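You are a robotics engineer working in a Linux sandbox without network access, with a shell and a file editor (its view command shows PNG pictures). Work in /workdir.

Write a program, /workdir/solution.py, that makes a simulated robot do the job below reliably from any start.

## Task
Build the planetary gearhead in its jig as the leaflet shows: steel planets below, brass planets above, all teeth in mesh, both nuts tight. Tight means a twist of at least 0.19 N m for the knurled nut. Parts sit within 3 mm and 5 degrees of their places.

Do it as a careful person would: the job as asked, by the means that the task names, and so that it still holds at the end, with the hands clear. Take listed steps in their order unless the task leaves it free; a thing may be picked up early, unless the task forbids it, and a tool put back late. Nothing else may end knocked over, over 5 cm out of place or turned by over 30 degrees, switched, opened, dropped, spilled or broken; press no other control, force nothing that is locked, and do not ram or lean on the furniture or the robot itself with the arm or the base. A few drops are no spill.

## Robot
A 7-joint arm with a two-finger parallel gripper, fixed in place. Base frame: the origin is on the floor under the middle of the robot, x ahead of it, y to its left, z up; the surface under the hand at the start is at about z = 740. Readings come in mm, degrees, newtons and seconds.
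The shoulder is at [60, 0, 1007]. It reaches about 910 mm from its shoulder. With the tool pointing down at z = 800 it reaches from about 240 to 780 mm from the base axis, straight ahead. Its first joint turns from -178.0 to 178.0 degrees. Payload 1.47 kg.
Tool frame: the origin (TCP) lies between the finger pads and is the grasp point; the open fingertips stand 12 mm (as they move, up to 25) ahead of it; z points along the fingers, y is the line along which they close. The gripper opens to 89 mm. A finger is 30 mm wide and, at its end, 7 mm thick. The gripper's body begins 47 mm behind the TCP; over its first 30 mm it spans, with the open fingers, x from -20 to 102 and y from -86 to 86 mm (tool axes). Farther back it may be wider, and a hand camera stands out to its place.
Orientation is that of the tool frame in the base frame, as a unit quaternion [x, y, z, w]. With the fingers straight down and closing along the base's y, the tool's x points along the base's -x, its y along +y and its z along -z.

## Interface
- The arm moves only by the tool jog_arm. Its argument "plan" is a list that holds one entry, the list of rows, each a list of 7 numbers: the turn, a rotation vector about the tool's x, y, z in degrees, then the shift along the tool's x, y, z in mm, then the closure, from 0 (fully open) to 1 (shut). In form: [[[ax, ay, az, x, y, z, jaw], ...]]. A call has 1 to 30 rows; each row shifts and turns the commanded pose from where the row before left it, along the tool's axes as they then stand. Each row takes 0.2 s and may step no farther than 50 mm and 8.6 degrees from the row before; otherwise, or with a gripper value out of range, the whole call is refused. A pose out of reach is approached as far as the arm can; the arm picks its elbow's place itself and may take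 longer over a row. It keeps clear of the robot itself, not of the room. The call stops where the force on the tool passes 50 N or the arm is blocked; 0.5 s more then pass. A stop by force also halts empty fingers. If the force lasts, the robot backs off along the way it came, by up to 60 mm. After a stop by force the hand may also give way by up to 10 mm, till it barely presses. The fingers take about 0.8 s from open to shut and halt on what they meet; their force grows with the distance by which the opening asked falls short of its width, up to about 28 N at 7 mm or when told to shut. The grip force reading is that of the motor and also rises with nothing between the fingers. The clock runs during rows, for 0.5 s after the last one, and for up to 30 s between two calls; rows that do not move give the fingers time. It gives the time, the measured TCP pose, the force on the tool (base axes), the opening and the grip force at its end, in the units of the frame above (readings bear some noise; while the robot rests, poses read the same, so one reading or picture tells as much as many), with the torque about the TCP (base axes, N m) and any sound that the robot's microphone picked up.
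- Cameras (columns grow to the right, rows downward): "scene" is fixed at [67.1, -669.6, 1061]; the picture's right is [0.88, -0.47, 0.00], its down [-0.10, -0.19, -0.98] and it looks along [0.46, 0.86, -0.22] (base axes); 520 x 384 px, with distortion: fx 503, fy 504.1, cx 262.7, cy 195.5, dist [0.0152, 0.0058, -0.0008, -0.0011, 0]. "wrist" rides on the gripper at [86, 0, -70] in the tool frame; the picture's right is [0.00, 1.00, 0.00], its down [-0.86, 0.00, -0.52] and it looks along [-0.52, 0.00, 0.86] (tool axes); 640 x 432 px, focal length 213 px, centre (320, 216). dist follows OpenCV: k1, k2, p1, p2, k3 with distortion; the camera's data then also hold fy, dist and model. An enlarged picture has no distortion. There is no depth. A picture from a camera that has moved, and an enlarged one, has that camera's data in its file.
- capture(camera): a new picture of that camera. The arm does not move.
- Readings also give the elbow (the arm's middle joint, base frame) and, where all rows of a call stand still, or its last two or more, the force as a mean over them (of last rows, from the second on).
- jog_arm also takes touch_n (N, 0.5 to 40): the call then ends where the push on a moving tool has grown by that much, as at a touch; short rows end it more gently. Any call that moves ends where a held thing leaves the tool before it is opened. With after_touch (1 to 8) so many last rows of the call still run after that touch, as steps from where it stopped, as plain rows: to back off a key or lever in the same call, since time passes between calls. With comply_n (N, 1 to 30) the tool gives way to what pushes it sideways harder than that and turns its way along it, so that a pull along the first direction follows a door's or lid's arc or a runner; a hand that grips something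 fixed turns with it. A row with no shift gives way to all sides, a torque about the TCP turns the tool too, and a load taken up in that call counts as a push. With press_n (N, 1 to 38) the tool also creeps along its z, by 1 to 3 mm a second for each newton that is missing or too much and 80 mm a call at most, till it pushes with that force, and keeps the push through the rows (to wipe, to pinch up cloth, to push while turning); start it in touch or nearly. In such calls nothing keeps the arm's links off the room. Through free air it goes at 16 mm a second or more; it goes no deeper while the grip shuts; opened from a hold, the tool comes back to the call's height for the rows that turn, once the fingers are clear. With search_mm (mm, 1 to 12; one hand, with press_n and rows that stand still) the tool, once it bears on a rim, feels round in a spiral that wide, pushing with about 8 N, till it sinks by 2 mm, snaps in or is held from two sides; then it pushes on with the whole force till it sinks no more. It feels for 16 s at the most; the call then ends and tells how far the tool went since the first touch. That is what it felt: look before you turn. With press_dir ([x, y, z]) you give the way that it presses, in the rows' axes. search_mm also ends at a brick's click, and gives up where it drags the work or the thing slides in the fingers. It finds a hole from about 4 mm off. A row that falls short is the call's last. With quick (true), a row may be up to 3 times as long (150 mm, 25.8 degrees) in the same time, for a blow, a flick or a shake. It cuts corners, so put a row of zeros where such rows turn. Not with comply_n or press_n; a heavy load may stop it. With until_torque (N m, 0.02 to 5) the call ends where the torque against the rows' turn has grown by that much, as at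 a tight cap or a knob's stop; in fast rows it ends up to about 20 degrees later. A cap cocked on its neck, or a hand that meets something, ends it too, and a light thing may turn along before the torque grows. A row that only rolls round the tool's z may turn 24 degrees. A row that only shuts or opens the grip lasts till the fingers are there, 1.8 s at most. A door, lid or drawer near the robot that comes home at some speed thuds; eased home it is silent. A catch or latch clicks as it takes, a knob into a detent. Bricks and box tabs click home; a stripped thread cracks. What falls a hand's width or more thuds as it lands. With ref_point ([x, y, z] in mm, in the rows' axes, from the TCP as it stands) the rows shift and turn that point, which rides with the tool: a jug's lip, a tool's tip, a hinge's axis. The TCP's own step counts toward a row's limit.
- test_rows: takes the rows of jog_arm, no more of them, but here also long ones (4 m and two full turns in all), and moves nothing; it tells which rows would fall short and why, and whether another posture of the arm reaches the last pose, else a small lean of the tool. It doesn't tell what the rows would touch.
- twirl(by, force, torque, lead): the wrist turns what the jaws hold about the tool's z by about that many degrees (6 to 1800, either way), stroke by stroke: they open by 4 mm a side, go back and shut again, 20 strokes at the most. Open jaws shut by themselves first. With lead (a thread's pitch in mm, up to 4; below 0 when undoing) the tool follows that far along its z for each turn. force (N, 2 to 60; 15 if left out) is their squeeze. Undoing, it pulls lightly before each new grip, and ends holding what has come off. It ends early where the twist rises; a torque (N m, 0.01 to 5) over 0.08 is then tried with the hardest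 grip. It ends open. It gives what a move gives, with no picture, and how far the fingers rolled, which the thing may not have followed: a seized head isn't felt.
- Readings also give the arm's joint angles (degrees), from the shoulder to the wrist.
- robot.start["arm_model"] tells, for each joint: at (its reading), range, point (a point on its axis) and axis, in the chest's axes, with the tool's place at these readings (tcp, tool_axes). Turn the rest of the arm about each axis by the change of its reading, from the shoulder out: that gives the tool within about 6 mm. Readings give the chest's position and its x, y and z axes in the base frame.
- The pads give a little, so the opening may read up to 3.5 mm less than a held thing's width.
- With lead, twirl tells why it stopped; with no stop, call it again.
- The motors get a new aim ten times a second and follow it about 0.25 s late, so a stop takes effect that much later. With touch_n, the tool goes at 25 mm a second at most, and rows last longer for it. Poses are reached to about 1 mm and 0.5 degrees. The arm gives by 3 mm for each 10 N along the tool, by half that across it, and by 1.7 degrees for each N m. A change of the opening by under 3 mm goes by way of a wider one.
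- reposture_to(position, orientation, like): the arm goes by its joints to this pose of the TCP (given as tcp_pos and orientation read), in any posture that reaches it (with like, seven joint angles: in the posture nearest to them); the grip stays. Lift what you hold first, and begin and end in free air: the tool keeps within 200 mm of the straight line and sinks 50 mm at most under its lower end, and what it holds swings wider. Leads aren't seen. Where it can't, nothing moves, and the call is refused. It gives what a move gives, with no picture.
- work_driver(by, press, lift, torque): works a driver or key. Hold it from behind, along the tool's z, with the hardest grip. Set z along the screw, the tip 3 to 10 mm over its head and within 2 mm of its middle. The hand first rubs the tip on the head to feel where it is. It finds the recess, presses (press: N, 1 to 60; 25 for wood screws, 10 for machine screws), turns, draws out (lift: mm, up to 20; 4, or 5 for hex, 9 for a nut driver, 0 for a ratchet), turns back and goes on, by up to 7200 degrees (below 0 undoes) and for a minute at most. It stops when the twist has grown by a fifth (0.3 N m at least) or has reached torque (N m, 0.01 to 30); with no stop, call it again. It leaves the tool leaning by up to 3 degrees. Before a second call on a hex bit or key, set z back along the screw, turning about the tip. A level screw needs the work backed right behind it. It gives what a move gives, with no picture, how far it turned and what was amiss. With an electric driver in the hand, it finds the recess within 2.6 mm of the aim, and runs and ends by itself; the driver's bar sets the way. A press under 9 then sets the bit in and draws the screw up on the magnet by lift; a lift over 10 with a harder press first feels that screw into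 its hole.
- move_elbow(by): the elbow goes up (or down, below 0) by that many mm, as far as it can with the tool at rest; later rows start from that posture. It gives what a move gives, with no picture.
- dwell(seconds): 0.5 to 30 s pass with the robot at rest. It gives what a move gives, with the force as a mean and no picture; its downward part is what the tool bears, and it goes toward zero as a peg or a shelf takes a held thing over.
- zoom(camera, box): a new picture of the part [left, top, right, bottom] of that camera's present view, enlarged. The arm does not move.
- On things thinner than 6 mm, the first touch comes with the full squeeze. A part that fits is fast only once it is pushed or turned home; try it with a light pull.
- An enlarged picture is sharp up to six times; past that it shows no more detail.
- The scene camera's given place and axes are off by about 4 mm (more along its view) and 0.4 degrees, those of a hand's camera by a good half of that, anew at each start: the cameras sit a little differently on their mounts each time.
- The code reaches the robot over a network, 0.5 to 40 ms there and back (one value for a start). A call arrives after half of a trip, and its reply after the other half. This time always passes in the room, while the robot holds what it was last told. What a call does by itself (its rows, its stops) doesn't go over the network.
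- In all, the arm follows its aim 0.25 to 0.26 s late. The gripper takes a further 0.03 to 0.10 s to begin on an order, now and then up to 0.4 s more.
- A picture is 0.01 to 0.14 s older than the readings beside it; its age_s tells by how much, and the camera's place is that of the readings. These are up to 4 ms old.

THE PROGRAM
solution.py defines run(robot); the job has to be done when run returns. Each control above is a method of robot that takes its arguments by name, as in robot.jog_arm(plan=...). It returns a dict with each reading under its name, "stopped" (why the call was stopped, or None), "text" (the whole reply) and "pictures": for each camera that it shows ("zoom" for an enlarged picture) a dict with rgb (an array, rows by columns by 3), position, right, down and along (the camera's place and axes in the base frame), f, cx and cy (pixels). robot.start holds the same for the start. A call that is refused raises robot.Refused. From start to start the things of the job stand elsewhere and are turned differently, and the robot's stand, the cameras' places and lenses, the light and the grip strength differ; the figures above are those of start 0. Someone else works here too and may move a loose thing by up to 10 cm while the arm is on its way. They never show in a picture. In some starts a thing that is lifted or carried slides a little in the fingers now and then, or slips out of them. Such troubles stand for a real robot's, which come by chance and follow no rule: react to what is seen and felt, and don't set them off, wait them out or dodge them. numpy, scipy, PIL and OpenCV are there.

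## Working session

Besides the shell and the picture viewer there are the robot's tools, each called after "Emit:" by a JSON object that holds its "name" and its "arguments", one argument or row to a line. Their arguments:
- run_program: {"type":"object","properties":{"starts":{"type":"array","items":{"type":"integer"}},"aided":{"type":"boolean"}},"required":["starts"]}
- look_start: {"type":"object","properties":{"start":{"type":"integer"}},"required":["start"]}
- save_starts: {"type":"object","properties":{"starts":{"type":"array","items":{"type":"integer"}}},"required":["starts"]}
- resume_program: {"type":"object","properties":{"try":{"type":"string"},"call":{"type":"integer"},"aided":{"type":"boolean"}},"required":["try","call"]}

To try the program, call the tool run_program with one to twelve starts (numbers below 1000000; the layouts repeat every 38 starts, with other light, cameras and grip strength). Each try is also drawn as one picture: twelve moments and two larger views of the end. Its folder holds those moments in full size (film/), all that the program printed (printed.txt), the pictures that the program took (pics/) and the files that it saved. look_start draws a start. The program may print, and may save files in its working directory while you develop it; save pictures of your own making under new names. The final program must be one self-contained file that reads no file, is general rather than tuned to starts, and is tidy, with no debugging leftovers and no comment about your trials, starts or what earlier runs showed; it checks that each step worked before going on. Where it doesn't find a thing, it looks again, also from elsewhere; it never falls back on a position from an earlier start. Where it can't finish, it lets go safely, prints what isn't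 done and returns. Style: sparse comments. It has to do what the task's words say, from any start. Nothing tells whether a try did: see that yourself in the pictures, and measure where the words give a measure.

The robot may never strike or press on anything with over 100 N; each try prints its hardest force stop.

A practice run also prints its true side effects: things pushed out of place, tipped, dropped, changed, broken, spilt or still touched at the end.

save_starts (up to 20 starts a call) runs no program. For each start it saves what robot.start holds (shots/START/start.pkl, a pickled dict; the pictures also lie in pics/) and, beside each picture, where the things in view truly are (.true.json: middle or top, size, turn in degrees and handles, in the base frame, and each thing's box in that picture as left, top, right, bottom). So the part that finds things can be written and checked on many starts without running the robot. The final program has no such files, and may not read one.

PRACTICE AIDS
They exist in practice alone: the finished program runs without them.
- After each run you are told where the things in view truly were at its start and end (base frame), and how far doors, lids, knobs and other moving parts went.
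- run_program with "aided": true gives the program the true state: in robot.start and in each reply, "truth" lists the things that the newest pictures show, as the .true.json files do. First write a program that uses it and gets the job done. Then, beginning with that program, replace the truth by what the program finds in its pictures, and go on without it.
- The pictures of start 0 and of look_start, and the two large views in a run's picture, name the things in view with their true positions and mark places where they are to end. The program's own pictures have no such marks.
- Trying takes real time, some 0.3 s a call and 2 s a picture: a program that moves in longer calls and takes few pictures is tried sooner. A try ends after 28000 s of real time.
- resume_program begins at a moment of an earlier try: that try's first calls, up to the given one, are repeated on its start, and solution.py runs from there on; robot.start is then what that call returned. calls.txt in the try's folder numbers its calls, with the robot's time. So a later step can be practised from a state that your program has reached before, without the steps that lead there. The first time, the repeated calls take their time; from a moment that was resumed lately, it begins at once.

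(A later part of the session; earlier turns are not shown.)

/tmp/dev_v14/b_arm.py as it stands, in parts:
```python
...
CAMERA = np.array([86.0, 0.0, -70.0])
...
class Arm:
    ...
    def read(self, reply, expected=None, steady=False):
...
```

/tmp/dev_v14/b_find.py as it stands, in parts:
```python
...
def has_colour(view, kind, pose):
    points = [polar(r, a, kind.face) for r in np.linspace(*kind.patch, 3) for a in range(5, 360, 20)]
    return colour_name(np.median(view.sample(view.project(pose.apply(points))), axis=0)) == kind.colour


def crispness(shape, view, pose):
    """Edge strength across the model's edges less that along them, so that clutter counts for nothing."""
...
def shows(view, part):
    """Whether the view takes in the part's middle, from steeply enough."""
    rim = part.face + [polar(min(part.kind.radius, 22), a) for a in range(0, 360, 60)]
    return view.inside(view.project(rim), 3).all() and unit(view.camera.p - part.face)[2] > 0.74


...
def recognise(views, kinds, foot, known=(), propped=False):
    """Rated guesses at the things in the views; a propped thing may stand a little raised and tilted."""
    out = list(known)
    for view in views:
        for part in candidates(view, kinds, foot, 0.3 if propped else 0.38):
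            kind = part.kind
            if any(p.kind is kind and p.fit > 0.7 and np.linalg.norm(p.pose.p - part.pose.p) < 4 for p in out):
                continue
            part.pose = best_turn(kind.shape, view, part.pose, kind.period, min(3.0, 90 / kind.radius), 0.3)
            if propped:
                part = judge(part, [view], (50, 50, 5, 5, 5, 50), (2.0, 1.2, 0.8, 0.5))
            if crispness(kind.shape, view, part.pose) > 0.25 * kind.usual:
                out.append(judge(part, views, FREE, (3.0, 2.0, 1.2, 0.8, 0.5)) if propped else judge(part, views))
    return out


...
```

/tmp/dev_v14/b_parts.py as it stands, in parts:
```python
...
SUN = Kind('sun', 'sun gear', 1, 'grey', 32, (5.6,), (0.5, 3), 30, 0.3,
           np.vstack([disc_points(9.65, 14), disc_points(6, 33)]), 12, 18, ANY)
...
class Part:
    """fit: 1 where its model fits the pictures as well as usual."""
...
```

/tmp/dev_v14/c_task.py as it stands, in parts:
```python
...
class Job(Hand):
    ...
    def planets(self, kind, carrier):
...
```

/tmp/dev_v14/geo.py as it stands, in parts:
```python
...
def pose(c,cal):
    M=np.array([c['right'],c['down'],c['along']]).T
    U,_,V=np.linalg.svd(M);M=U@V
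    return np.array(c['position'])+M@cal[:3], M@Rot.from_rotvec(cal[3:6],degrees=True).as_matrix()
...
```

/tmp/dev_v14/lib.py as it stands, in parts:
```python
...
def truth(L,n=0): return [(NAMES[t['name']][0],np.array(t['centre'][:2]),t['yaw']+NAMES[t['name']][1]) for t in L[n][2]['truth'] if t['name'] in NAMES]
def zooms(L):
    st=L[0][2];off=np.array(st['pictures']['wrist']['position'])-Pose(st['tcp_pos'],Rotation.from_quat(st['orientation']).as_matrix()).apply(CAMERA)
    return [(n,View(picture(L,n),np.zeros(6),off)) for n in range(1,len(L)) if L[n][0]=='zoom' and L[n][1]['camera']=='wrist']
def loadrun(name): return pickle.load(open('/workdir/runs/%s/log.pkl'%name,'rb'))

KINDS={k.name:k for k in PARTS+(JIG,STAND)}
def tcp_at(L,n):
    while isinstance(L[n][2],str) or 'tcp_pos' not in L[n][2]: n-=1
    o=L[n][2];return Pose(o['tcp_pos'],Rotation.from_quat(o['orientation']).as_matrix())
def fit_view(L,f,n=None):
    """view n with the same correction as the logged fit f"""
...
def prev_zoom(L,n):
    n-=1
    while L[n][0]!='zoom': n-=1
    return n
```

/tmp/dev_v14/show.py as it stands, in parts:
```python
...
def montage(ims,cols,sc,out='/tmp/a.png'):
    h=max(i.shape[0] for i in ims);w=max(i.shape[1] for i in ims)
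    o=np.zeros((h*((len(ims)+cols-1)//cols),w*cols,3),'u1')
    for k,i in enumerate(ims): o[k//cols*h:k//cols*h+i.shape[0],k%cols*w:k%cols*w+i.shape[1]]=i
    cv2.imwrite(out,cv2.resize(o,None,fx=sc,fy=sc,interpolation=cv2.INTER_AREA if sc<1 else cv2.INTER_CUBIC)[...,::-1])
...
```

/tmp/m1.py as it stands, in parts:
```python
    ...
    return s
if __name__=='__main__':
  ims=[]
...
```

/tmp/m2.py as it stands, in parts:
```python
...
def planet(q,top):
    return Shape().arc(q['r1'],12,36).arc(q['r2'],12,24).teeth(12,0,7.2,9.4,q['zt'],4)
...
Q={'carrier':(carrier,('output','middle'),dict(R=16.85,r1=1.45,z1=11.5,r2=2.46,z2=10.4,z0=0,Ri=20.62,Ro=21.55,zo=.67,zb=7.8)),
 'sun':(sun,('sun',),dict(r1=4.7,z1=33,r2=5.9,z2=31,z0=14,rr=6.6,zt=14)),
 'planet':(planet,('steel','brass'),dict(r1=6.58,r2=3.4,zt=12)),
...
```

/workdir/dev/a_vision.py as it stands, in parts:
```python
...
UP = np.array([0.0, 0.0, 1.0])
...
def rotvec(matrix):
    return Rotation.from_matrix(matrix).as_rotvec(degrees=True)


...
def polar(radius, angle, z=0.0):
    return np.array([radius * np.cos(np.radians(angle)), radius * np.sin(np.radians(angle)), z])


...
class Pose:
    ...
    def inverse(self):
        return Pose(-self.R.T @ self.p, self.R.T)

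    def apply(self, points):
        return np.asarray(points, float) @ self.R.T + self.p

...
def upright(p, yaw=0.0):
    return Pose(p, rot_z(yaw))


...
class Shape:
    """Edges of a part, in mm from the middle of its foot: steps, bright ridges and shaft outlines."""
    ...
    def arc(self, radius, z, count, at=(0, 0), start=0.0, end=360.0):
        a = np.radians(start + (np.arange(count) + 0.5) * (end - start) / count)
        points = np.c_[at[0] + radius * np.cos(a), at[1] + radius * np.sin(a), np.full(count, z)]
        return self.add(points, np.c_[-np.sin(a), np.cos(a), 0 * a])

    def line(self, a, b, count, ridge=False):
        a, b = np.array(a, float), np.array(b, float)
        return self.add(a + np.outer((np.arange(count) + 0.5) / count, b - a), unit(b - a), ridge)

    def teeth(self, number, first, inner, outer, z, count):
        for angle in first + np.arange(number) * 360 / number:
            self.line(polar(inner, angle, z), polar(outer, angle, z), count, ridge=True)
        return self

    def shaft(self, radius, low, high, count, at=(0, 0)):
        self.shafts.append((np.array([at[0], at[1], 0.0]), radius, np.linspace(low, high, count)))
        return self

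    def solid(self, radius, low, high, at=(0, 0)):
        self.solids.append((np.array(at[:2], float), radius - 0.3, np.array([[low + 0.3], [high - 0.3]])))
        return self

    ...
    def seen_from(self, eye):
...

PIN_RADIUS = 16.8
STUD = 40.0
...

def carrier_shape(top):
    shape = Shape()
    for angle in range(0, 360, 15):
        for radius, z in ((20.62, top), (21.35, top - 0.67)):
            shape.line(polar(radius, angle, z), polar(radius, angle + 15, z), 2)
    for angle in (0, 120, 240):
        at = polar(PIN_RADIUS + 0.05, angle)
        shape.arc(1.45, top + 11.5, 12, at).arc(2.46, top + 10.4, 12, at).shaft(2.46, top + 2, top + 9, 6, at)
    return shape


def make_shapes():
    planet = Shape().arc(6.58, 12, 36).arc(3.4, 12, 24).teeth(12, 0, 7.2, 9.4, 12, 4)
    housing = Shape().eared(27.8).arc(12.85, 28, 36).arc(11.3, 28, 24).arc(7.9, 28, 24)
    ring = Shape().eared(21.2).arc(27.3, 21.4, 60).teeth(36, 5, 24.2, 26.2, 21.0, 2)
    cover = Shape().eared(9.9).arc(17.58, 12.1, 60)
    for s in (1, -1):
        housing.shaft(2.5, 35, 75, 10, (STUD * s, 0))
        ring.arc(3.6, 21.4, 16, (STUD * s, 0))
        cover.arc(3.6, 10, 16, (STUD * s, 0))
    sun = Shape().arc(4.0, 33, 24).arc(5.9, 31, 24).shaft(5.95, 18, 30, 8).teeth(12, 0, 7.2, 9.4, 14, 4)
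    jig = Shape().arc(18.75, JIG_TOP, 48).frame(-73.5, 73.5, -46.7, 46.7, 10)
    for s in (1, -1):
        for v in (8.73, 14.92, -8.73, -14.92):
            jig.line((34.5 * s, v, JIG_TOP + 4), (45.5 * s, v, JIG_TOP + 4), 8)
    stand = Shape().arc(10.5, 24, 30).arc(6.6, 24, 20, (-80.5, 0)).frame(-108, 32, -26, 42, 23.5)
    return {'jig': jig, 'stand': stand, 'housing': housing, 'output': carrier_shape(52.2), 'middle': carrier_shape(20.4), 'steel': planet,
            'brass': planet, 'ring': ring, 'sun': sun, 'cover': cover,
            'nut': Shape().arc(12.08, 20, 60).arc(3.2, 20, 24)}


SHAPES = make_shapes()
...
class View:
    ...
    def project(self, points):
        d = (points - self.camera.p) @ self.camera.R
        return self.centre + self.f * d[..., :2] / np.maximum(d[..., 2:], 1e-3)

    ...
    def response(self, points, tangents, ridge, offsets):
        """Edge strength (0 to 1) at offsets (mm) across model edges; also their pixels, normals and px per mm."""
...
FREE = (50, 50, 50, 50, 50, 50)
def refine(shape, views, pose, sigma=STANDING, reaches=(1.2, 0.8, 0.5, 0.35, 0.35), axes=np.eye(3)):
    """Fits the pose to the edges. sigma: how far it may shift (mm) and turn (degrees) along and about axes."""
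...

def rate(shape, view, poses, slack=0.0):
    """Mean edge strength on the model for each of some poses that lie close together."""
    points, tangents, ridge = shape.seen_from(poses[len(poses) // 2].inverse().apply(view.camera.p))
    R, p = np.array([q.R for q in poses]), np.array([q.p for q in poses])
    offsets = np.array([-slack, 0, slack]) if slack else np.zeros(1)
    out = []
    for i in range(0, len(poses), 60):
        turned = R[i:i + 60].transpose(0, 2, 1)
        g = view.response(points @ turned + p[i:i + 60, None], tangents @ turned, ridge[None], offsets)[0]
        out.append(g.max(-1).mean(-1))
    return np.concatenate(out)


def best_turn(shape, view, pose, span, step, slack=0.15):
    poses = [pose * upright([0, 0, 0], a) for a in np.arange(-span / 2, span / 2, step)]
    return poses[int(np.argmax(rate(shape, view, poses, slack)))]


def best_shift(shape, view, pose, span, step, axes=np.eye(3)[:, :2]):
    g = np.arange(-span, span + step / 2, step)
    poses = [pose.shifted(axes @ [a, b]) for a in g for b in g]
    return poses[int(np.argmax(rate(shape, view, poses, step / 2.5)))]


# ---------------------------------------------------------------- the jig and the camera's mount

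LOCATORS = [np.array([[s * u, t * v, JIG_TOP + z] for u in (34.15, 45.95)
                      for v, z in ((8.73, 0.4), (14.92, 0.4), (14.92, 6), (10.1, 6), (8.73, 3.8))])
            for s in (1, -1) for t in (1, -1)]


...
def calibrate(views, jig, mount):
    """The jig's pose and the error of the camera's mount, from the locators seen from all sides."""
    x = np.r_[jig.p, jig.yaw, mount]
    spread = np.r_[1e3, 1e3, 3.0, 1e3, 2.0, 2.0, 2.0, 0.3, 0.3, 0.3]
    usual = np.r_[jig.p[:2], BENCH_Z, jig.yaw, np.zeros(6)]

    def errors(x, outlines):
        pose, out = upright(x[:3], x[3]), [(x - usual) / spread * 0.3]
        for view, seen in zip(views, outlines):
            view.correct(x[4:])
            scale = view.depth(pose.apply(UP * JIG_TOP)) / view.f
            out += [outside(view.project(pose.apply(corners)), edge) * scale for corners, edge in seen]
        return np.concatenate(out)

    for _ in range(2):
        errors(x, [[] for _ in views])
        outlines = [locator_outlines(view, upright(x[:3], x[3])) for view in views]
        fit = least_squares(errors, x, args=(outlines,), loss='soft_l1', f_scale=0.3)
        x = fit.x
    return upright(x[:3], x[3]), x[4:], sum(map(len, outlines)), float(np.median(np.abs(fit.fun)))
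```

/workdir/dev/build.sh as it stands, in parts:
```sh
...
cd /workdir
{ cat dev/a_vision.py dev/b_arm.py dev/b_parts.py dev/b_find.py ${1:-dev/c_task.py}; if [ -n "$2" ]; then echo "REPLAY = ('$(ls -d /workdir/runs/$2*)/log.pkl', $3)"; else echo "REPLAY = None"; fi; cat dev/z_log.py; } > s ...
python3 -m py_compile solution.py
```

View /tmp/a.png

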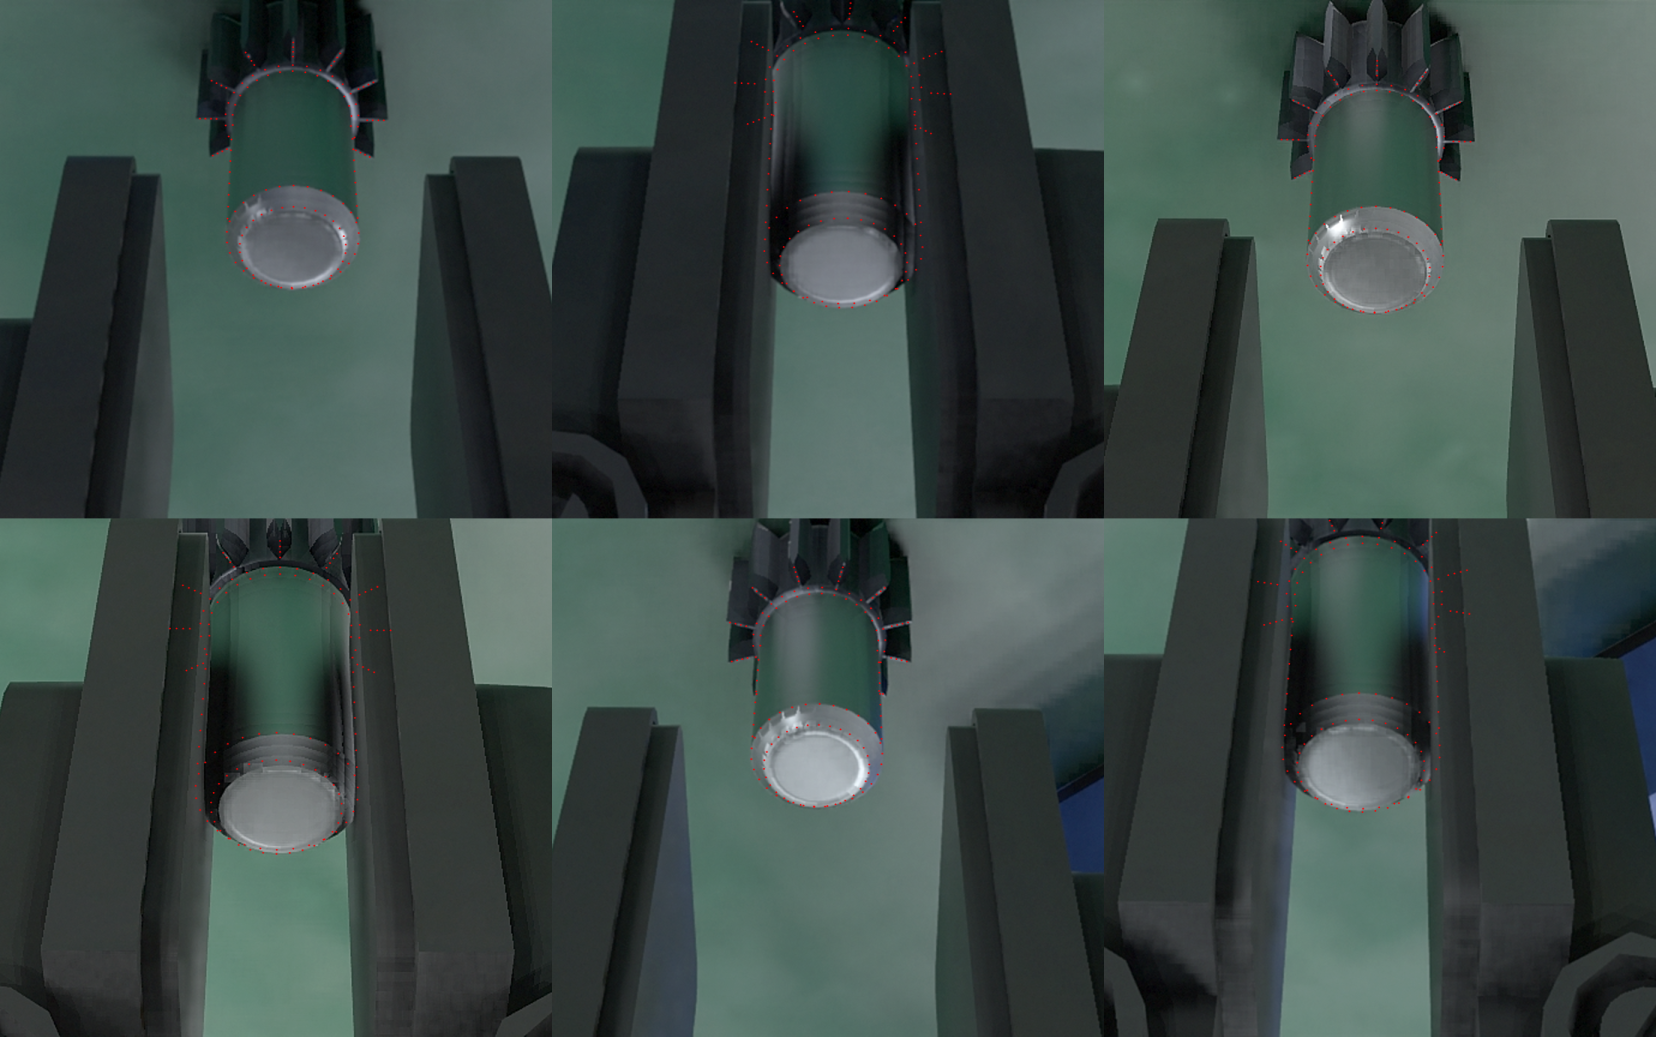

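```bash
cd /workdir; sed -i 's/z2=31,z0=14/z2=30,z0=14/' /tmp/m2.py; python3 /tmp/m2.py sun; python3 - <<'E'
exec(open('/workdir/dev/lib.py').read())
for run in ('014_start1','014_start9'):
    L,F=loadrun(run);last=None
    for n,(name,k,o) in enumerate(L):
        if isinstance(o,dict) and 'joint angles' in o:
            j=np.array(o['joint angles'])
            if last is None or abs(j[2]-last[2])>18:
                print(run[-1],n,j,np.array(o['tcp_pos']),np.array(o['elbow']),[k for k in o if 'reach' in k]);last=j
E
```

```text
{'r1': np.float64(4.8), 'z1': np.float64(33.0), 'r2': np.float64(5.95), 'z2': np.float64(30.6), 'z0': np.float64(14.05), 'rr': np.float64(6.55), 'zt': np.float64(13.85)} 0.253027325955158
{'r1': np.float64(4.75), 'z1': np.float64(33.1), 'r2': np.float64(5.95), 'z2': np.float64(31.2), 'z0': np.float64(14.05), 'rr': np.float64(6.6), 'zt': np.float64(13.8)} 0.2687086918292106
{'r1': np.float64(4.7), 'z1': np.float64(33.1), 'r2': np.float64(5.95), 'z2': np.float64(31.65), 'z0': np.float64(14.0), 'rr': np.float64(6.55), 'zt': np.float64(13.75)} 0.2954360344522153
['before', '0', 296] free [-0.03 -0.01 -0.31] dtop z -0.32 tilt 1.2
['hand', '0', 301] free [-1.03 -0.81 -3.02] dtop z -3.08 tilt 3.6
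['before', '9', 335] free [ 0.06  0.05 -0.1 ] dtop z -0.10 tilt 1.4
['hand', '9', 340] free [ 0.08  0.96 -0.11] dtop z -0.12 tilt 1.5
['before', '6', 415] free [-0.14 -0.04 -0.21] dtop z -0.22 tilt 1.2
['hand', '6', 422] free [ 0.42  0.43 -0.31] dtop z -0.31 tilt 1.1
['before', '6', 474] free [ 0.01 -0.07  0.08] dtop z 0.08 tilt 1.0
['hand', '6', 480] free [ 1.88 -1.46  0.83] dtop z 0.79 tilt 3.1
1 0 [  43.5  -12.3   -3.   110.7   -0.7   81.5 -139.3] [ 377.4  267.7 1083.9] [  56.5  -11.5 1303.7] []
1 13 [  3.7  13.8 -25.6  95.6   6.5  72.1 -98.2] [ 571.8 -173.8 1001.1] [ 175.1  -15.2 1278.8] []
1 28 [  4.7  -8.4  -4.1 143.5 -29.9  38.4  -6.8] [478.5 -40.1 887.9] [  69.4   -4.3 1305.6] []
1 42 [ -3.6  47.7  14.4  76.  -12.5  57.9 -42.8] [710.6  72.1 801.1] [ 311.7    1.  1167.3] []
1 50 [  4.9  14.3 -11.3 124.4   4.6  41.6  80.5] [540.2 -51.4 826.5] [ 181.7    1.3 1278.7] []
1 63 [ 26.2 -25.2  10.7 149.    5.4  56.1 123.3] [319.6 198.3 919.1] [ -14.9  -25.9 1293.3] []
1 65 [ 38.2 -10.  -12.4 150.9  -3.6  39.1   6. ] [376.6 154.4 839.6] [  68.   -11.8 1303.1] []
1 107 [ 12.5  28.4 -43.1 120.9  29.6  41.7  23.9] [ 493.6 -242.   787.3] [ 236.3    4.5 1246.3] []
1 140 [ 58.1  17.8 -65.5 128.6  22.6  45.6 -17.2] [516.9 -46.9 847.6] [ 158.    69.1 1280.3] []
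1 154 [ 112.2  -29.2 -115.5  104.6  -29.    64.9   12.2] [ 582.3 -120.9  921.4] [ 167.4 -133.8 1250.1] []
1 158 [ 133.6  -40.3 -145.8   97.4  -27.8   51.1  106.6] [ 619.5 -180.6  793.5] [ 238.4 -139.7 1203. ] []
1 167 [ 123.6  -12.1 -127.5  120.4  -11.9   53.1   93. ] [539.4 -50.8 892.7] [ 145.4  -54.3 1286.2] []
1 181 [175.3 -71.7 -89.2  67.1 -73.2  97.3 152.9] [591.3 367.4 920.9] [ 338.2   27.5 1097.9] ['out of reach, approached as far as the arm can']
9 0 [  42.3    2.1    1.7  105.6   -0.1   72.2 -136. ] [ 412.3  339.4 1020. ] [ 103.3   42.5 1297.9] []
9 10 [ 13.1  13.3 -19.1  95.5   4.5  71.8 -97. ] [ 600.2  -36.  1001. ] [ 177.6    6.3 1280.2] []
9 19 [ -13.7   15.8  -40.1   95.9   10.5   72.2 -101.2] [ 417.  -405.7  999. ] [ 163.8  -62.4 1279.4] []
9 22 [   6.8   18.3  -17.9  108.4    7.    54.3 -104.4] [589.8 -88.8 886. ] [ 198.8   -0.9 1268.8] []
9 42 [27.2 56.3  0.5 51.9 -2.2 59.9  8.4] [725.9 340.7 866.9] [ 304.8  126.3 1126.2] []
9 83 [ 15.7  50.   20.2  67.1 -17.   65.6  -7. ] [653.8 315.2 837.4] [ 302.4   85.7 1160.8] []
9 95 [ -1.5  21.9   2.1 114.4  -2.7  43.1  38.9] [589.3   1.6 819.4] [ 216.2   -3.6 1258.8] []
9 155 [ 18.9  22.2 -22.7 110.4  11.2  49.6  80.5] [596.5 -17.8 848.7] [ 213.    28.4 1258.3] []
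9 178 [  4.8  15.7  -4.6 118.1   1.3  46.    3.6] [568.    2.  848.1] [ 188.3    7.4 1276.9] []
9 218 [ 17.2  30.5  22.9 106.2 -16.1  46.1 -12.5] [503.  342.5 806.3] [ 237.9   80.2 1236.1] []
9 227 [ -1.4  19.5   1.8 110.   -1.4  51.7  35.9] [591.4   0.6 858.9] [ 207.7   -3.1 1264.4] []
9 287 [-13.3  44.8 -18.5  84.8  16.3  53.   -2.5] [ 621.  -289.5  786.4] [ 292.4  -71.9 1178.7] []
9 334 [ 33.5  49.1  13.8  72.1 -12.4  60.3  12.3] [549.9 447.5 808.3] [ 269.4  149.9 1158.7] []
9 375 [-26.6  12.6  -4.6 109.5   1.   58.   57.8] [ 508.1 -268.4  918.5] [ 161.2  -57.5 1281. ] []
```

```bash
cd /workdir; python3 - <<'E'
exec(open('/workdir/dev/lib.py').read())
import glob
for run in ['014_start6','014_start0','014_start9','014_start1']+['012_start%d'%i for i in range(12)]:
    L,F=loadrun(run)
    A=[];b=[];Rs=[]
    for n in range(1,len(L)):
        if L[n][0]=='zoom' and L[n][1]['camera']=='wrist':
            p=L[n][2]['pictures']['zoom'];T=tcp_at(L,n)
            A.append(np.c_[np.eye(3),T.R[:,:2]]);b.append(np.array(p['position'])-T.apply(CAMERA))
            u,_,v=np.linalg.svd(np.array([p['right'],p['down'],p['along']]).T);Rs.append(T.R.T@u@v)
    A=np.vstack(A);b=np.concatenate(b)
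    x=np.linalg.lstsq(A,b,rcond=None)[0];r=(b-A@x).reshape(-1,3)
    M=Rotation.from_matrix(np.array(Rs));m=M.mean()
    print(run,x,'sd',r.std(0),'rot',m.as_rotvec(degrees=True),'sd',(M*m.inv()).as_rotvec(degrees=True).std(0),'start',rotvec(tcp_at(L,0).R.T@View(L[0][2]['pictures']['wrist'],np.zeros(6)).told.R@m.as_matrix().T),L[0][2]['pictures']['wrist']['f'])
E
```

```text
014_start6 [ 0.4  -0.73  0.03 -0.38 -0.03] sd [0.15 0.17 0.15] rot [-24.37 -24.42  87.54] sd [0.06 0.08 0.05] start [-0.1   0.05  0.02] 212.9
014_start0 [ 0.45  0.99 -0.04 -0.34 -0.01] sd [0.15 0.16 0.18] rot [-24.37 -24.42  87.56] sd [0.06 0.08 0.04] start [-0.12 -0.02 -0.01] 212.9
014_start9 [ 1.16  0.5  -0.11 -0.35  0.01] sd [0.2  0.17 0.15] rot [-24.39 -24.39  87.55] sd [0.06 0.05 0.05] start [-0.02 -0.06  0.02] 212.9
014_start1 [-0.19  0.82  0.09 -0.36  0.01] sd [0.17 0.17 0.18] rot [-24.38 -24.39  87.59] sd [0.05 0.05 0.04] start [-0.01 -0.06  0.01] 212.9
012_start0 [ 0.41  0.74 -0.11 -0.06  0.06] sd [0.15 0.19 0.18] rot [-24.34 -24.37  87.55] sd [0.06 0.04 0.05] start [-0.12 -0.06  0.  ] 212.9
012_start1 [ 0.05  0.75  0.03 -0.21 -0.15] sd [0.2  0.1  0.15] rot [-24.43 -24.39  87.58] sd [0.06 0.03 0.04] start [ 0.02 -0.03  0.02] 212.9
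012_start2 [ 0.74  0.3   0.1  -0.61  0.07] sd [0.07 0.13 0.09] rot [-24.36 -24.45  87.6 ] sd [0.07 0.02 0.03] start [-0.05  0.04  0.01] 212.9
012_start3 [ 0.11 -1.26 -0.15 -0.34 -0.04] sd [0.05 0.09 0.11] rot [-24.48 -24.35  87.58] sd [0.05 0.07 0.05] start [ 0.09 -0.09 -0.04] 212.9
012_start4 [ 0.79  0.71 -0.02 -0.34  0.06] sd [0.07 0.18 0.12] rot [-24.36 -24.41  87.45] sd [0.05 0.05 0.04] start [-0.08  0.08 -0.01] 212.9
012_start5 [-0.61  0.58 -0.09 -0.21 -0.13] sd [0.15 0.13 0.26] rot [-24.44 -24.41  87.57] sd [0.03 0.04 0.04] start [ 0.04  0.   -0.  ] 212.9
012_start6 [ 0.38 -0.55  0.01 -0.47 -0.02] sd [0.16 0.13 0.18] rot [-24.35 -24.38  87.52] sd [0.04 0.06 0.06] start [-0.09  0.02  0.04] 212.9
012_start7 [ 0.61  1.06  0.02 -0.54 -0.46] sd [0.07 0.19 0.14] rot [-24.32 -24.44  87.53] sd [0.04 0.07 0.05] start [-0.14  0.05  0.02] 212.9
012_start8 [ 0.3  -1.19  0.02 -0.44 -0.05] sd [0.1  0.16 0.08] rot [-24.41 -24.4   87.65] sd [0.05 0.06 0.05] start [ 0.04 -0.07 -0.03] 212.9
012_start9 [ 1.19  0.58 -0.1  -0.39  0.03] sd [0.09 0.24 0.08] rot [-24.41 -24.33  87.56] sd [0.04 0.04 0.03] start [ 0.03 -0.07  0.01] 212.9
012_start10 [-0.61  1.2  -0.07 -0.41  0.04] sd [0.06 0.08 0.19] rot [-24.37 -24.37  87.49] sd [0.05 0.04 0.04] start [-0.09  0.02  0.01] 212.9
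012_start11 [-1.19  0.7  -0.13 -0.43  0.17] sd [0.14 0.13 0.04] rot [-24.45 -24.35  87.66] sd [0.04 0.03 0.05] start [ 0.06 -0.08 -0.05] 212.9
```

```bash
cd /workdir; ls -lt /tmp/*.py | head -12; cat /tmp/g.py | head -40; cat dev/t4.py
```

```text
-rw-r--r-- 1 agent agent 2386 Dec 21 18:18 /tmp/m2.py
-rw-r--r-- 1 agent agent 1263 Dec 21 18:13 /tmp/m1.py
-rw-r--r-- 1 agent agent 1718 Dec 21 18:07 /tmp/h.py
-rw-r--r-- 1 agent agent 1376 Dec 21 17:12 /tmp/e.py
-rw-r--r-- 1 agent agent 1004 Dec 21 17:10 /tmp/g.py
-rw-r--r-- 1 agent agent  801 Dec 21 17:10 /tmp/f.py
-rw-r--r-- 1 agent agent  879 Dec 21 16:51 /tmp/e2.py
-rw-r--r-- 1 agent agent  853 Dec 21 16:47 /tmp/l.py
-rw-r--r-- 1 agent agent  770 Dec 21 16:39 /tmp/d.py
-rw-r--r-- 1 agent agent  973 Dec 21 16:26 /tmp/c.py
-rw-r--r-- 1 agent agent  863 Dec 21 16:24 /tmp/p.py
-rw-r--r-- 1 agent agent 1152 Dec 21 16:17 /tmp/t.py
exec(open('/workdir/dev/lib.py').read())
ims=[]
def rect(v,pose,z,w,h,st=0.25):
    x,y=np.meshgrid(np.arange(-w,w,st),np.arange(-h,h,st))
    P=pose.apply(np.dstack([x,y,np.full(x.shape,z)]))
    im=bright(v.sample(v.project(P),v.rgb))
    for k in range(-w//10*10,w,10): cv2.line(im,(int((k+w)/st),0),(int((k+w)/st),12 if k else 30),(255,255,0))
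    for k in range(-h//10*10,h,10): cv2.line(im,(0,int((k+h)/st)),(12 if k else 30,int((k+h)/st)),(255,255,0))
    return im
L,F=loadrun('012_start9')
t=[t for t in L[0][2]['truth'] if 'stand' in t['name']][0];print(t)
pose=upright([*t['centre'][:2],740],t['yaw'])
vs=sorted([v for n,v in zooms(L) if v.inside(v.project(pose.p),80)],key=lambda v:np.linalg.norm(v.camera.p-pose.p))
ims+= [rect(v,pose,24,80,60) for v in vs[:2]]
L,F=loadrun('013_start0')
jig=upright([539.53,50.39,740.5],90.06)
Z=zooms(L)
for i in (0,2):
    v=Z[i][1];v.correct(np.array([-0.68,1.08,0.33,0.04,-0.12,-0.05]));ims.append(rect(v,jig,40 if i==0 else 10,80,60))
montage(ims,2,1)
def run(robot):
    a = Arm(robot)
    turns = [-44, -22, 0, 22, 44]
    if azimuth(a.pose.p) > 0:
        turns.reverse()
    for i, turn in enumerate(turns):
        foot = SHOULDER * [1, 1, 0] + UP * BENCH_Z
        aim = Aim([0, 0, 0], turn + 90)
        aim = aim.shifted(foot + polar(540, turn, 330) + polar(50, turn + 90) - aim.R @ CAMERA)
        if i == 0:
            a.unwind(aim)
        stop = a.move(aim)
        if stop:
            note(stop)
        for r in (395, 690):
            a.look(foot + polar(r, turn), 145)
```

```bash
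cd /workdir; cat /tmp/e.py; python3 - <<'E'
s=open('dev/a_vision.py').read()
old=s[s.index("def carrier_shape(top):"):s.index("def make_shapes():")]
new='''def planet_shape(shape, foot=0.0, at=(0, 0)):
    return shape.arc(6.58, foot + 12, 36, at).arc(3.43, foot + 12, 24, at)


def carrier_shape(top, loaded=()):
    """loaded: the numbers of the pins that bear a planet."""
    shape = Shape().solid(21.4, top - 8, top - 0.77)
    for angle in range(0, 360, 15):
        for radius, z in ((21.1, top), (21.6, top - 0.77), (21.6, top - 7.6)):
            shape.line(polar(radius, angle, z), polar(radius, angle + 15, z), 1 if loaded else 2)
    for i in range(3):
        at = polar(PIN_RADIUS, 120 * i)
        if i in loaded:
            planet_shape(shape, top, at).solid(9.0, top - 1, top + 12, at)
        else:
            shape.arc(1.6, top + 11.45, 16, at).arc(2.5, top + 10.55, 16, at).arc(2.5, top, 16, at)
            shape.shaft(2.5, top + 2, top + 9, 6, at).solid(2.5, top - 1, top + 10.5, at)
    return shape


'''
s=s.replace(old,new)
s=s.replace("PIN_RADIUS = 16.8","PIN_RADIUS = 16.9")
s=s.replace("planet = Shape().arc(6.58, 12, 36).arc(3.4, 12, 24).teeth(12, 0, 7.2, 9.4, 12, 4)","planet = planet_shape(Shape()).teeth(12, 0, 7.2, 9.4, 11.8, 4)")
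s=s.replace("sun = Shape().arc(4.0, 33, 24).arc(5.9, 31, 24).shaft(5.95, 18, 30, 8).teeth(12, 0, 7.2, 9.4, 14, 4)",
"""shaft = Shape().arc(4.7, 33.1, 36).arc(5.95, 14, 36).solid(5.95, 0, 31.6)
    sun = Shape().arc(4.7, 33.1, 24).arc(5.95, 31.6, 24).arc(5.95, 14, 24).shaft(5.95, 17, 29, 8)
    sun.teeth(12, 0, 7.2, 9.4, 13.8, 4).solid(5.95, 0, 31.6)""")
s=s.replace("'sun': sun,","'sun': sun, 'shaft': shaft,").replace("arc(12.08, 20, 60).arc(3.2, 20, 24)","arc(12.05, 20, 60).arc(3.35, 20, 24)")
old=s[s.index("def rate(shape, view, poses"):s.index("# ---------------------------------------------------------------- the jig and")]
new='''def rate(shape, view, poses, slack=0.0):
    """Mean edge strength on the model for each of some poses that lie close together."""
    points, tangents, ridge = shape.seen_from(poses[len(poses) // 2].inverse().apply(view.camera.p))
    R, p = np.array([q.R for q in poses]), np.array([q.p for q in poses])
    offsets = np.array([-slack, 0, slack]) if slack else np.zeros(1)
    out = []
    for i in range(0, len(poses), 60):
        turned = R[i:i + 60].transpose(0, 2, 1)
        g = view.response(points @ turned + p[i:i + 60, None], tangents @ turned, ridge[None], offsets)[0]
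        out.append(g.max(-1).mean(-1))
    return np.concatenate(out)


def best_of(shape, views, poses, slack=0.15):
    return poses[int(np.argmax(sum(rate(shape, view, poses, slack) for view in views)))]


def spread(span, step):
    return np.arange(-span, span + step / 2, step)


def turned(pose, span, step):
    return [pose * upright([0, 0, 0], a) for a in spread(span, step)]


def shifted(poses, span, step, axes=np.eye(3)[:, :2]):
    return [pose.shifted(axes @ [a, b]) for pose in poses for a in spread(span, step) for b in spread(span, step)]


'''
s=s.replace(old,new)
s=s.replace("    spread = np.r_[1e3","    sigma = np.r_[1e3").replace("(x - usual) / spread","(x - usual) / sigma").replace("turned = R[i:i + 60].transpose(0, 2, 1)","turn = R[i:i + 60].transpose(0, 2, 1)").replace("points @ turned + p[i:i + 60, None], tangents @ turned,","points @ turn + p[i:i + 60, None], tangents @ turn,")
open('dev/a_vision.py','w').write(s)
s=open('dev/b_find.py').read()
s=s.replace("part.pose = best_turn(kind.shape, view, part.pose, kind.period, min(3.0, 90 / kind.radius), 0.3)","part.pose = best_of(kind.shape, [view], turned(part.pose, kind.period / 2, min(3.0, 90 / kind.radius)), 0.3)")
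open('dev/b_find.py','w').write(s)
E
cat > /tmp/h.py <<'E'
exec(open('/workdir/dev/lib.py').read())
for run in ('014_start0','014_start1','014_start6','014_start9'):
    L,F=loadrun(run)
    base=[f for f in F if f[0]=='placed' and f[1]=='housing'][0];base=Pose(base[5],base[6]).apply(UP*28)
    for name,pl,z in (('output','steel',-44.2),('middle','brass',8.6)):
        K=KINDS[name];planets=[];yaw=None
        for f in F:
            if f[0]!='placed': continue
            if f[1]==pl and len(planets)<3: planets.append(Pose(f[5],f[6]))
            if f[1]!=name: continue
            if run=='014_start6' and name=='middle' and len(planets)>1: continue
            V=[fit_view(L,f,prev_zoom(L,f[2])),fit_view(L,f)]
            P=[refine(SHAPES[pl],V,p,(50,50,50,.01,.01,50))[0].apply(UP*12) for p in planets]
            old=Pose(f[5],f[6]);yaw=old.yaw if yaw is None else yaw
            seed=upright(base+UP*z,yaw);t=time.time()
            Q=seed.apply([polar(16.85,t,K.face+11.5) for t in (0,120,240)])
            S=carrier_shape(K.face,[int(np.argmin(np.linalg.norm((Q-p)[:,:2],axis=1))) for p in P])
            a=best_of(S,V,shifted(turned(seed,6,1.5),2,.4),.16)
            b,sb=refine(S,V,a,(50,50,.5,1,1,50),(0.5,.35,.35))
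            c,sc=refine(S,V,b,FREE,(.5,.35,.35));yaw=b.yaw
            def err(q):
                Q=q.apply([polar(16.85,t,K.face+11.5) for t in (0,120,240)])
                return np.array([min(np.linalg.norm((Q-p)[:,:2],axis=1)) for p in P])
            print(run[-1],f[2],name,'old',old.apply(UP*K.face)-base,'| new',b.apply(UP*K.face)-base,'y%.1f t%.1f s%.2f c%.2f'%(b.yaw,b.tilt,sb,np.mean([crispness(S,v,b) for v in V])),err(b),'| free',c.apply(UP*K.face)-base,'t%.1f'%c.tilt, '%.1fs'%(time.time()-t))
E
python3 /tmp/h.py
```

```text
import sys
exec(open('/workdir/dev/lib.py').read())
cv2.setNumThreads(1)
ims=[]
for s in map(int,sys.argv[2:]):
    L,F=loadrun('012_start%d'%s);T=truth(L);V=[v for n,v in zooms(L)]
    t=time.time()
    kinds=PARTS+(JIG,STAND)
    G=recognise(V,kinds,BENCH_Z+.4)
    P=sort_out(G,V,{k:k.count for k in kinds})
    for k in kinds:
        if sum(p.kind is k for p in P)<k.count:
            print('  second pass',k.name)
            G=recognise(V,[k],BENCH_Z+8,G,True)
            P=sort_out(G,V,{k:k.count for k in kinds})
    t=time.time()-t
    g=Ground();g.add(V)
    def err(p): return min([np.linalg.norm(c-p.pose.p[:2]) for k,c,y in T if k==p.kind.name] or [-1])
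    print(s,'%.0fs'%t,len(G),len(P),' '.join('%s %.2f%s'%(p.kind.name[:3],p.fit,'' if 0<=err(p)<4 else '(%.0f)'%err(p)) for p in P))
    print('    false',' '.join('%s %.2f'%(p.kind.name[:3],p.fit) for p in sorted(G,key=lambda p:-p.fit) if p.fit>.5 and not any(q.kind is p.kind and np.linalg.norm(q.pose.p-p.pose.p)<4 for q in P)),flush=True)
    im=np.zeros(g.bare.shape+(3,),'u1');im[g.bare]=(0,90,0)
    for q in g.tall: 
        i,j=int((q[1]+750)/2),int((q[0]-150)/2);im[i:i+3,j:j+3]=(min(255,80+(q[2]-740)*.6),0,60)
    for p in P:
        for q in p.tops: im[int((q[1]+750)/2),int((q[0]-150)/2)]=255
    ims.append(np.ascontiguousarray(im.transpose(1,0,2)[::-1,::-1]))
montage(ims,3,.7,sys.argv[1])
0 85 output old [ 0.15 -0.88  8.17] | new [ 0.28 -0.99  8.07] y-126.1 t0.2 s0.48 c0.38 [] | free [ 0.24 -1.03  8.03] t0.4 0.9s
0 106 output old [ 0.14 -0.85  7.95] | new [ 0.11 -0.47  8.49] y-127.2 t0.1 s0.52 c0.38 [0.06] | free [ 0.14 -0.44  8.57] t0.3 0.7s
0 129 output old [ 0.65 -0.23  8.33] | new [ 0.29 -0.26  8.02] y-127.4 t0.7 s0.61 c0.45 [0.02 0.04] | free [ 0.29 -0.26  8.01] t0.8 0.5s
0 151 output old [ 0.78 -0.74  7.84] | new [ 0.54 -0.51  8.45] y-126.8 t0.1 s0.69 c0.44 [0.03 0.1  0.1 ] | free [ 0.54 -0.51  8.47] t0.1 0.5s
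0 195 middle old [ 1.39 -0.28 29.34] | new [ 1.27 -0.16 29.1 ] y3.7 t0.3 s0.62 c0.42 [] | free [ 1.27 -0.15 29.08] t0.3 0.6s
0 220 middle old [ 1.05 -0.16 29.52] | new [ 1.09 -0.14 29.11] y1.1 t0.4 s0.54 c0.38 [0.07] | free [ 1.09 -0.12 29.13] t0.3 0.5s
0 245 middle old [ 1.89 -1.07 29.48] | new [ 1.14 -1.03 29.58] y5.0 t0.6 s0.51 c0.42 [1.09 0.04] | free [ 1.18 -1.23 29.55] t0.7 0.5s
0 267 middle old [ 1.28 -1.03 29.01] | new [ 1.08 -1.24 28.91] y3.3 t0.3 s0.76 c0.46 [0.82 0.05 0.03] | free [ 1.05 -1.25 28.89] t0.3 0.5s
1 81 output old [0.34 0.31 8.52] | new [0.47 0.48 8.42] y-66.4 t0.7 s0.53 c0.41 [] | free [0.51 0.5  8.53] t0.7 0.6s
1 102 output old [0.61 0.36 8.27] | new [0.7  0.32 8.26] y-65.2 t0.5 s0.52 c0.41 [0.14] | free [0.65 0.27 8.47] t0.5 0.5s
1 127 output old [0.54 0.23 8.16] | new [0.72 0.44 8.31] y-64.2 t0.4 s0.54 c0.37 [0.05 0.46] | free [0.71 0.43 8.36] t0.3 0.5s
1 153 output old [0.24 0.16 7.71] | new [0.7  0.41 8.13] y-64.2 t0.2 s0.67 c0.39 [0.12 0.21 0.12] | free [0.66 0.43 8.1 ] t0.3 0.5s
6 82 output old [ 0.85  0.49 10.03] | new [0.43 0.47 8.4 ] y-5.4 t0.4 s0.56 c0.42 [] | free [0.43 0.47 8.43] t0.5 1.0s
6 105 output old [0.46 0.39 9.75] | new [0.41 0.39 8.53] y-9.2 t0.9 s0.59 c0.38 [0.02] | free [0.41 0.4  8.55] t0.9 0.7s
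6 132 output old [-0.24  0.44  9.01] | new [0.02 0.93 8.12] y-9.1 t0.9 s0.59 c0.42 [0.26 0.04] | free [0.02 0.96 8.12] t1.1 0.8s
6 176 output old [0.71 0.76 7.98] | new [0.8  0.85 8.01] y-7.5 t2.0 s0.67 c0.44 [0.31 0.29 0.11] | free [0.94 0.81 8.08] t2.5 0.8s
6 223 middle old [ 2.77  3.55 30.59] | new [-0.54 -0.55 29.37] y-0.4 t0.2 s0.49 c0.40 [] | free [-0.6  -0.57 29.5 ] t0.2 1.0s
6 295 middle old [ 2.09  2.   30.51] | new [ 0.13 -0.44 29.11] y-1.9 t0.4 s0.42 c0.27 [6.08] | free [ 0.03 -0.42 28.86] t0.2 0.7s
9 102 output old [-0.74  0.81  8.41] | new [-0.45  1.23  8.51] y-67.0 t0.7 s0.52 c0.40 [] | free [-0.47  1.19  8.7 ] t0.9 0.9s
9 125 output old [-0.08  1.05  8.72] | new [0.04 0.84 8.69] y-62.1 t1.0 s0.58 c0.40 [0.01] | free [0.01 0.82 8.76] t1.0 0.8s
9 164 output old [-0.09  0.36  8.8 ] | new [-0.22  0.64  8.14] y-64.0 t0.4 s0.64 c0.40 [0.15 0.04] | free [-0.23  0.64  8.14] t0.4 0.8s
9 190 output old [-0.31  0.66  8.39] | new [-0.15  0.7   8.84] y-64.2 t0.2 s0.77 c0.36 [0.08 0.14 0.02] | free [-0.16  0.75  8.86] t0.5 0.8s
9 238 middle old [ 0.89  0.07 29.18] | new [ 0.92  0.06 28.97] y-79.6 t0.5 s0.58 c0.39 [] | free [ 0.96  0.09 29.14] t0.8 1.0s
9 259 middle old [ 1.33  0.31 29.71] | new [ 1.07  0.39 29.43] y-79.4 t1.3 s0.63 c0.38 [0.02] | free [ 1.14  0.36 29.52] t1.4 0.8s
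9 282 middle old [ 1.65  1.11 29.31] | new [ 0.94  0.96 29.12] y-78.9 t0.1 s0.61 c0.37 [0.27 0.17] | free [ 0.95  0.96 29.14] t0.6 0.5s
9 306 middle old [ 0.93  1.16 29.32] | new [ 0.46  1.1  29.24] y-80.1 t0.5 s0.75 c0.37 [0.22 0.03 0.08] | free [ 0.46  1.11 29.24] t0.5 0.5s
```

```bash
cd /workdir; sed -i 's/View(picture(L,n),np.zeros(6),off)/View(picture(L,n),np.zeros(6))/' dev/lib.py; (python3 /tmp/e.py /tmp/a.png 0 1 2 3 4 5 > /tmp/e1.txt &  python3 /tmp/e.py /tmp/b.png 6 7 8 9 10 11 > /tmp/e2.txt; wait); cat /tmp/e1.txt /tmp/e2.txt
```

```text
0 31s 101 17 nut 1.30 jig 1.27(-1) sta 1.18(-1) hou 1.17 rin 1.15 nut 1.13 cov 1.03(4) out 1.02 ste 0.97 mid 0.95 bra 0.95 bra 0.89 sun 0.83 bra 0.76 ste 0.74(4) rin 0.67 ste 0.65
    false sun 0.78 sun 0.64 sun 0.60 sun 0.57 ste 0.54 sun 0.52 hou 0.51 out 0.51
1 28s 99 17 jig 1.44(-1) ste 1.37 ste 1.19 cov 1.18 rin 1.11 sta 1.08(-1) rin 1.05 out 1.05 ste 1.03 hou 0.96 nut 0.92 mid 0.92 sun 0.90 bra 0.87 nut 0.80 bra 0.62 bra 0.62
    false sun 1.00 sun 0.90 hou 0.79 mid 0.69 sun 0.64 ste 0.64 ste 0.61 sun 0.60 sun 0.55 mid 0.55 sun 0.53 sun 0.52 sun 0.51 ste 0.51 sun 0.50
2 28s 106 17 jig 1.31(-1) bra 1.24 rin 1.19 nut 1.18 nut 1.18 sta 1.16(-1) hou 1.14 out 1.14 ste 0.99 ste 0.96 bra 0.93 mid 0.92 bra 0.90 rin 0.89 ste 0.88 cov 0.81 sun 0.76(271)
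    false sun 0.78 sun 0.70 sun 0.68 sun 0.67 sun 0.63 ste 0.63 ste 0.61 nut 0.61 nut 0.59 sun 0.57 sun 0.56 out 0.55 sun 0.55 ste 0.52 ste 0.52 sun 0.50 sun 0.50
3 29s 100 17 jig 1.39(-1) nut 1.26 sta 1.22(-1) bra 1.08 out 1.02(4) rin 1.01 ste 0.98(4) ste 0.93(4) cov 0.91 nut 0.89 mid 0.89(5) hou 0.82(5) ste 0.74(5) rin 0.73 bra 0.73(5) sun 0.52(558) bra 0.52(4)
    false sun 0.84 sun 0.79 sun 0.73 hou 0.70 sun 0.62 sun 0.60 sun 0.59 nut 0.57 nut 0.56 mid 0.52 mid 0.52 ste 0.52 sun 0.52 sun 0.51 sun 0.51 ste 0.51 sun 0.50 sun 0.50
4 29s 92 17 ste 1.39 jig 1.37(-1) ste 1.36 sta 1.14(-1) rin 1.05 mid 1.03(5) cov 0.97 rin 0.96 sun 0.95 out 0.89(4) hou 0.89 ste 0.88(5) nut 0.79 nut 0.74 bra 0.72 bra 0.71 bra 0.67
    false sun 0.93 sun 0.84 sun 0.79 sun 0.78 out 0.78 sun 0.78 hou 0.76 sun 0.72 ste 0.69 sun 0.69 sun 0.65 sun 0.65 sun 0.56 ste 0.54 sun 0.54 mid 0.53 mid 0.51
5 29s 92 17 jig 1.43(-1) hou 1.24 bra 1.19 sta 1.09(-1) cov 1.08 bra 1.07 nut 1.02 out 1.01(5) bra 0.98 rin 0.95 ste 0.92 mid 0.91 rin 0.90 ste 0.86(4) ste 0.75(5) nut 0.74(4) sun 0.71
    false sun 0.91 hou 0.71 mid 0.63 mid 0.60 ste 0.59 ste 0.54 sun 0.50
6 26s 88 17 jig 1.38(-1) nut 1.25 bra 1.21 ste 1.09 cov 1.08 mid 1.06 out 1.01 hou 1.00 rin 0.98 sta 0.94(-1) ste 0.94 nut 0.92 rin 0.82 sun 0.76 ste 0.76 bra 0.75 bra 0.57
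    false sun 0.88 sun 0.81 sun 0.56 hou 0.54 sun 0.53 sun 0.51 hou 0.51
7 29s 92 17 jig 1.36(-1) hou 1.29 rin 1.14 ste 1.07 cov 1.06 ste 1.05 sun 1.02 out 0.98 sta 0.88(-1) rin 0.78 bra 0.76 nut 0.75 nut 0.74 ste 0.73 bra 0.70 mid 0.68 bra 0.59
    false hou 0.85 sun 0.77 sun 0.72 sun 0.71 sun 0.66 sun 0.65 sun 0.63 sun 0.57 ste 0.55 sun 0.52 sun 0.52 sun 0.51
  second pass nut
8 30s 92 17 ste 1.44 out 1.15(4) jig 1.14(-1) rin 1.10 rin 1.09 bra 1.09 hou 1.03 sun 0.95 ste 0.89 sta 0.88(-1) cov 0.86 nut 0.81 bra 0.80 nut 0.75(154) bra 0.67 mid 0.60(8) ste 0.56(4)
    false sun 0.95 sun 0.83 nut 0.81 sun 0.78 nut 0.73 sun 0.73 sun 0.73 nut 0.65 hou 0.64 nut 0.62 sun 0.60 nut 0.60 ste 0.57 out 0.53 ste 0.51 ste 0.51
9 29s 80 17 jig 1.49(-1) ste 1.33 sta 1.15(-1) rin 1.05 mid 1.01 out 0.98 bra 0.94 rin 0.94 nut 0.93 ste 0.92 bra 0.90 sun 0.90 bra 0.85 nut 0.83 ste 0.77 cov 0.74 hou 0.74
    false sun 0.81 sun 0.81 mid 0.77 sun 0.76 sun 0.72 sun 0.60 ste 0.55 out 0.55 out 0.54 sun 0.54 sun 0.53
  second pass nut
10 30s 91 17 ste 1.45 jig 1.32(-1) nut 1.24 sta 1.13(-1) rin 1.11 bra 1.08 bra 0.97 cov 0.87 out 0.86 sun 0.82 bra 0.82 rin 0.75 mid 0.72 ste 0.68 hou 0.64 nut 0.61(7) ste 0.55
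    false nut 1.23 nut 1.22 sun 0.80 sun 0.79 sun 0.76 hou 0.72 sun 0.68 sun 0.62 sun 0.60 out 0.57 sun 0.55 nut 0.55 out 0.55 mid 0.52 nut 0.52 nut 0.52 nut 0.52 ste 0.52 mid 0.51 nut 0.51 ste 0.50
11 26s 87 17 cov 1.15 rin 1.09 jig 1.01(-1) nut 0.89 sta 0.87(-1) rin 0.85 ste 0.79 ste 0.78 nut 0.77 sun 0.77(5) hou 0.73(6) mid 0.67 bra 0.65 ste 0.65 bra 0.64 out 0.63(4) bra 0.62
    false hou 0.75 sun 0.70 sun 0.67 sun 0.67 sun 0.66 sun 0.63 out 0.59 out 0.58 ste 0.54 sun 0.53 sun 0.53 sun 0.52
```

```bash
cd /workdir; cat > /tmp/s.py <<'E'
exec(open('/tmp/m1.py').read().split("if __name__")[0])
ims=[]
for s in range(12):
    L,F=loadrun('012_start%d'%s);T=[t for t in truth(L) if t[0]=='sun'][0];V=[v for n,v in zooms(L)]
    part=Part(SUN,upright([*T[1],740.4],T[2]))
    for v in [v for v in V if shows(v,part)][:2]:
        p=best_of(SUN.shape,[v],shifted(turned(part.pose,6,3),4,.5),.2);p,_=refine(SUN.shape,[v],p)
        c=v.project(p.apply(UP*20)).astype(int)
        im=cv2.getRectSubPix(bright(v.rgb),(64,64),tuple(map(float,c)));im=cv2.resize(im,None,fx=4,fy=4,interpolation=cv2.INTER_CUBIC)
        im2=im.copy()
        P,_,_=SUN.shape.seen_from(p.inverse().apply(v.camera.p))
        for q in v.project(p.apply(P)): cv2.circle(im,tuple(int(x) for x in np.round(((q-c+32)*4-.5)*16)),12,(255,0,0),-1,cv2.LINE_AA,4)
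        cv2.putText(im,'%d %.2f %s'%(s,crispness(SUN.shape,v,p),has_colour(v,SUN,p)),(4,18),0,.6,(255,255,0),2);ims.append(im)
montage(ims,7,.9)
E
python3 /tmp/s.py
```

```text
(no output)
```

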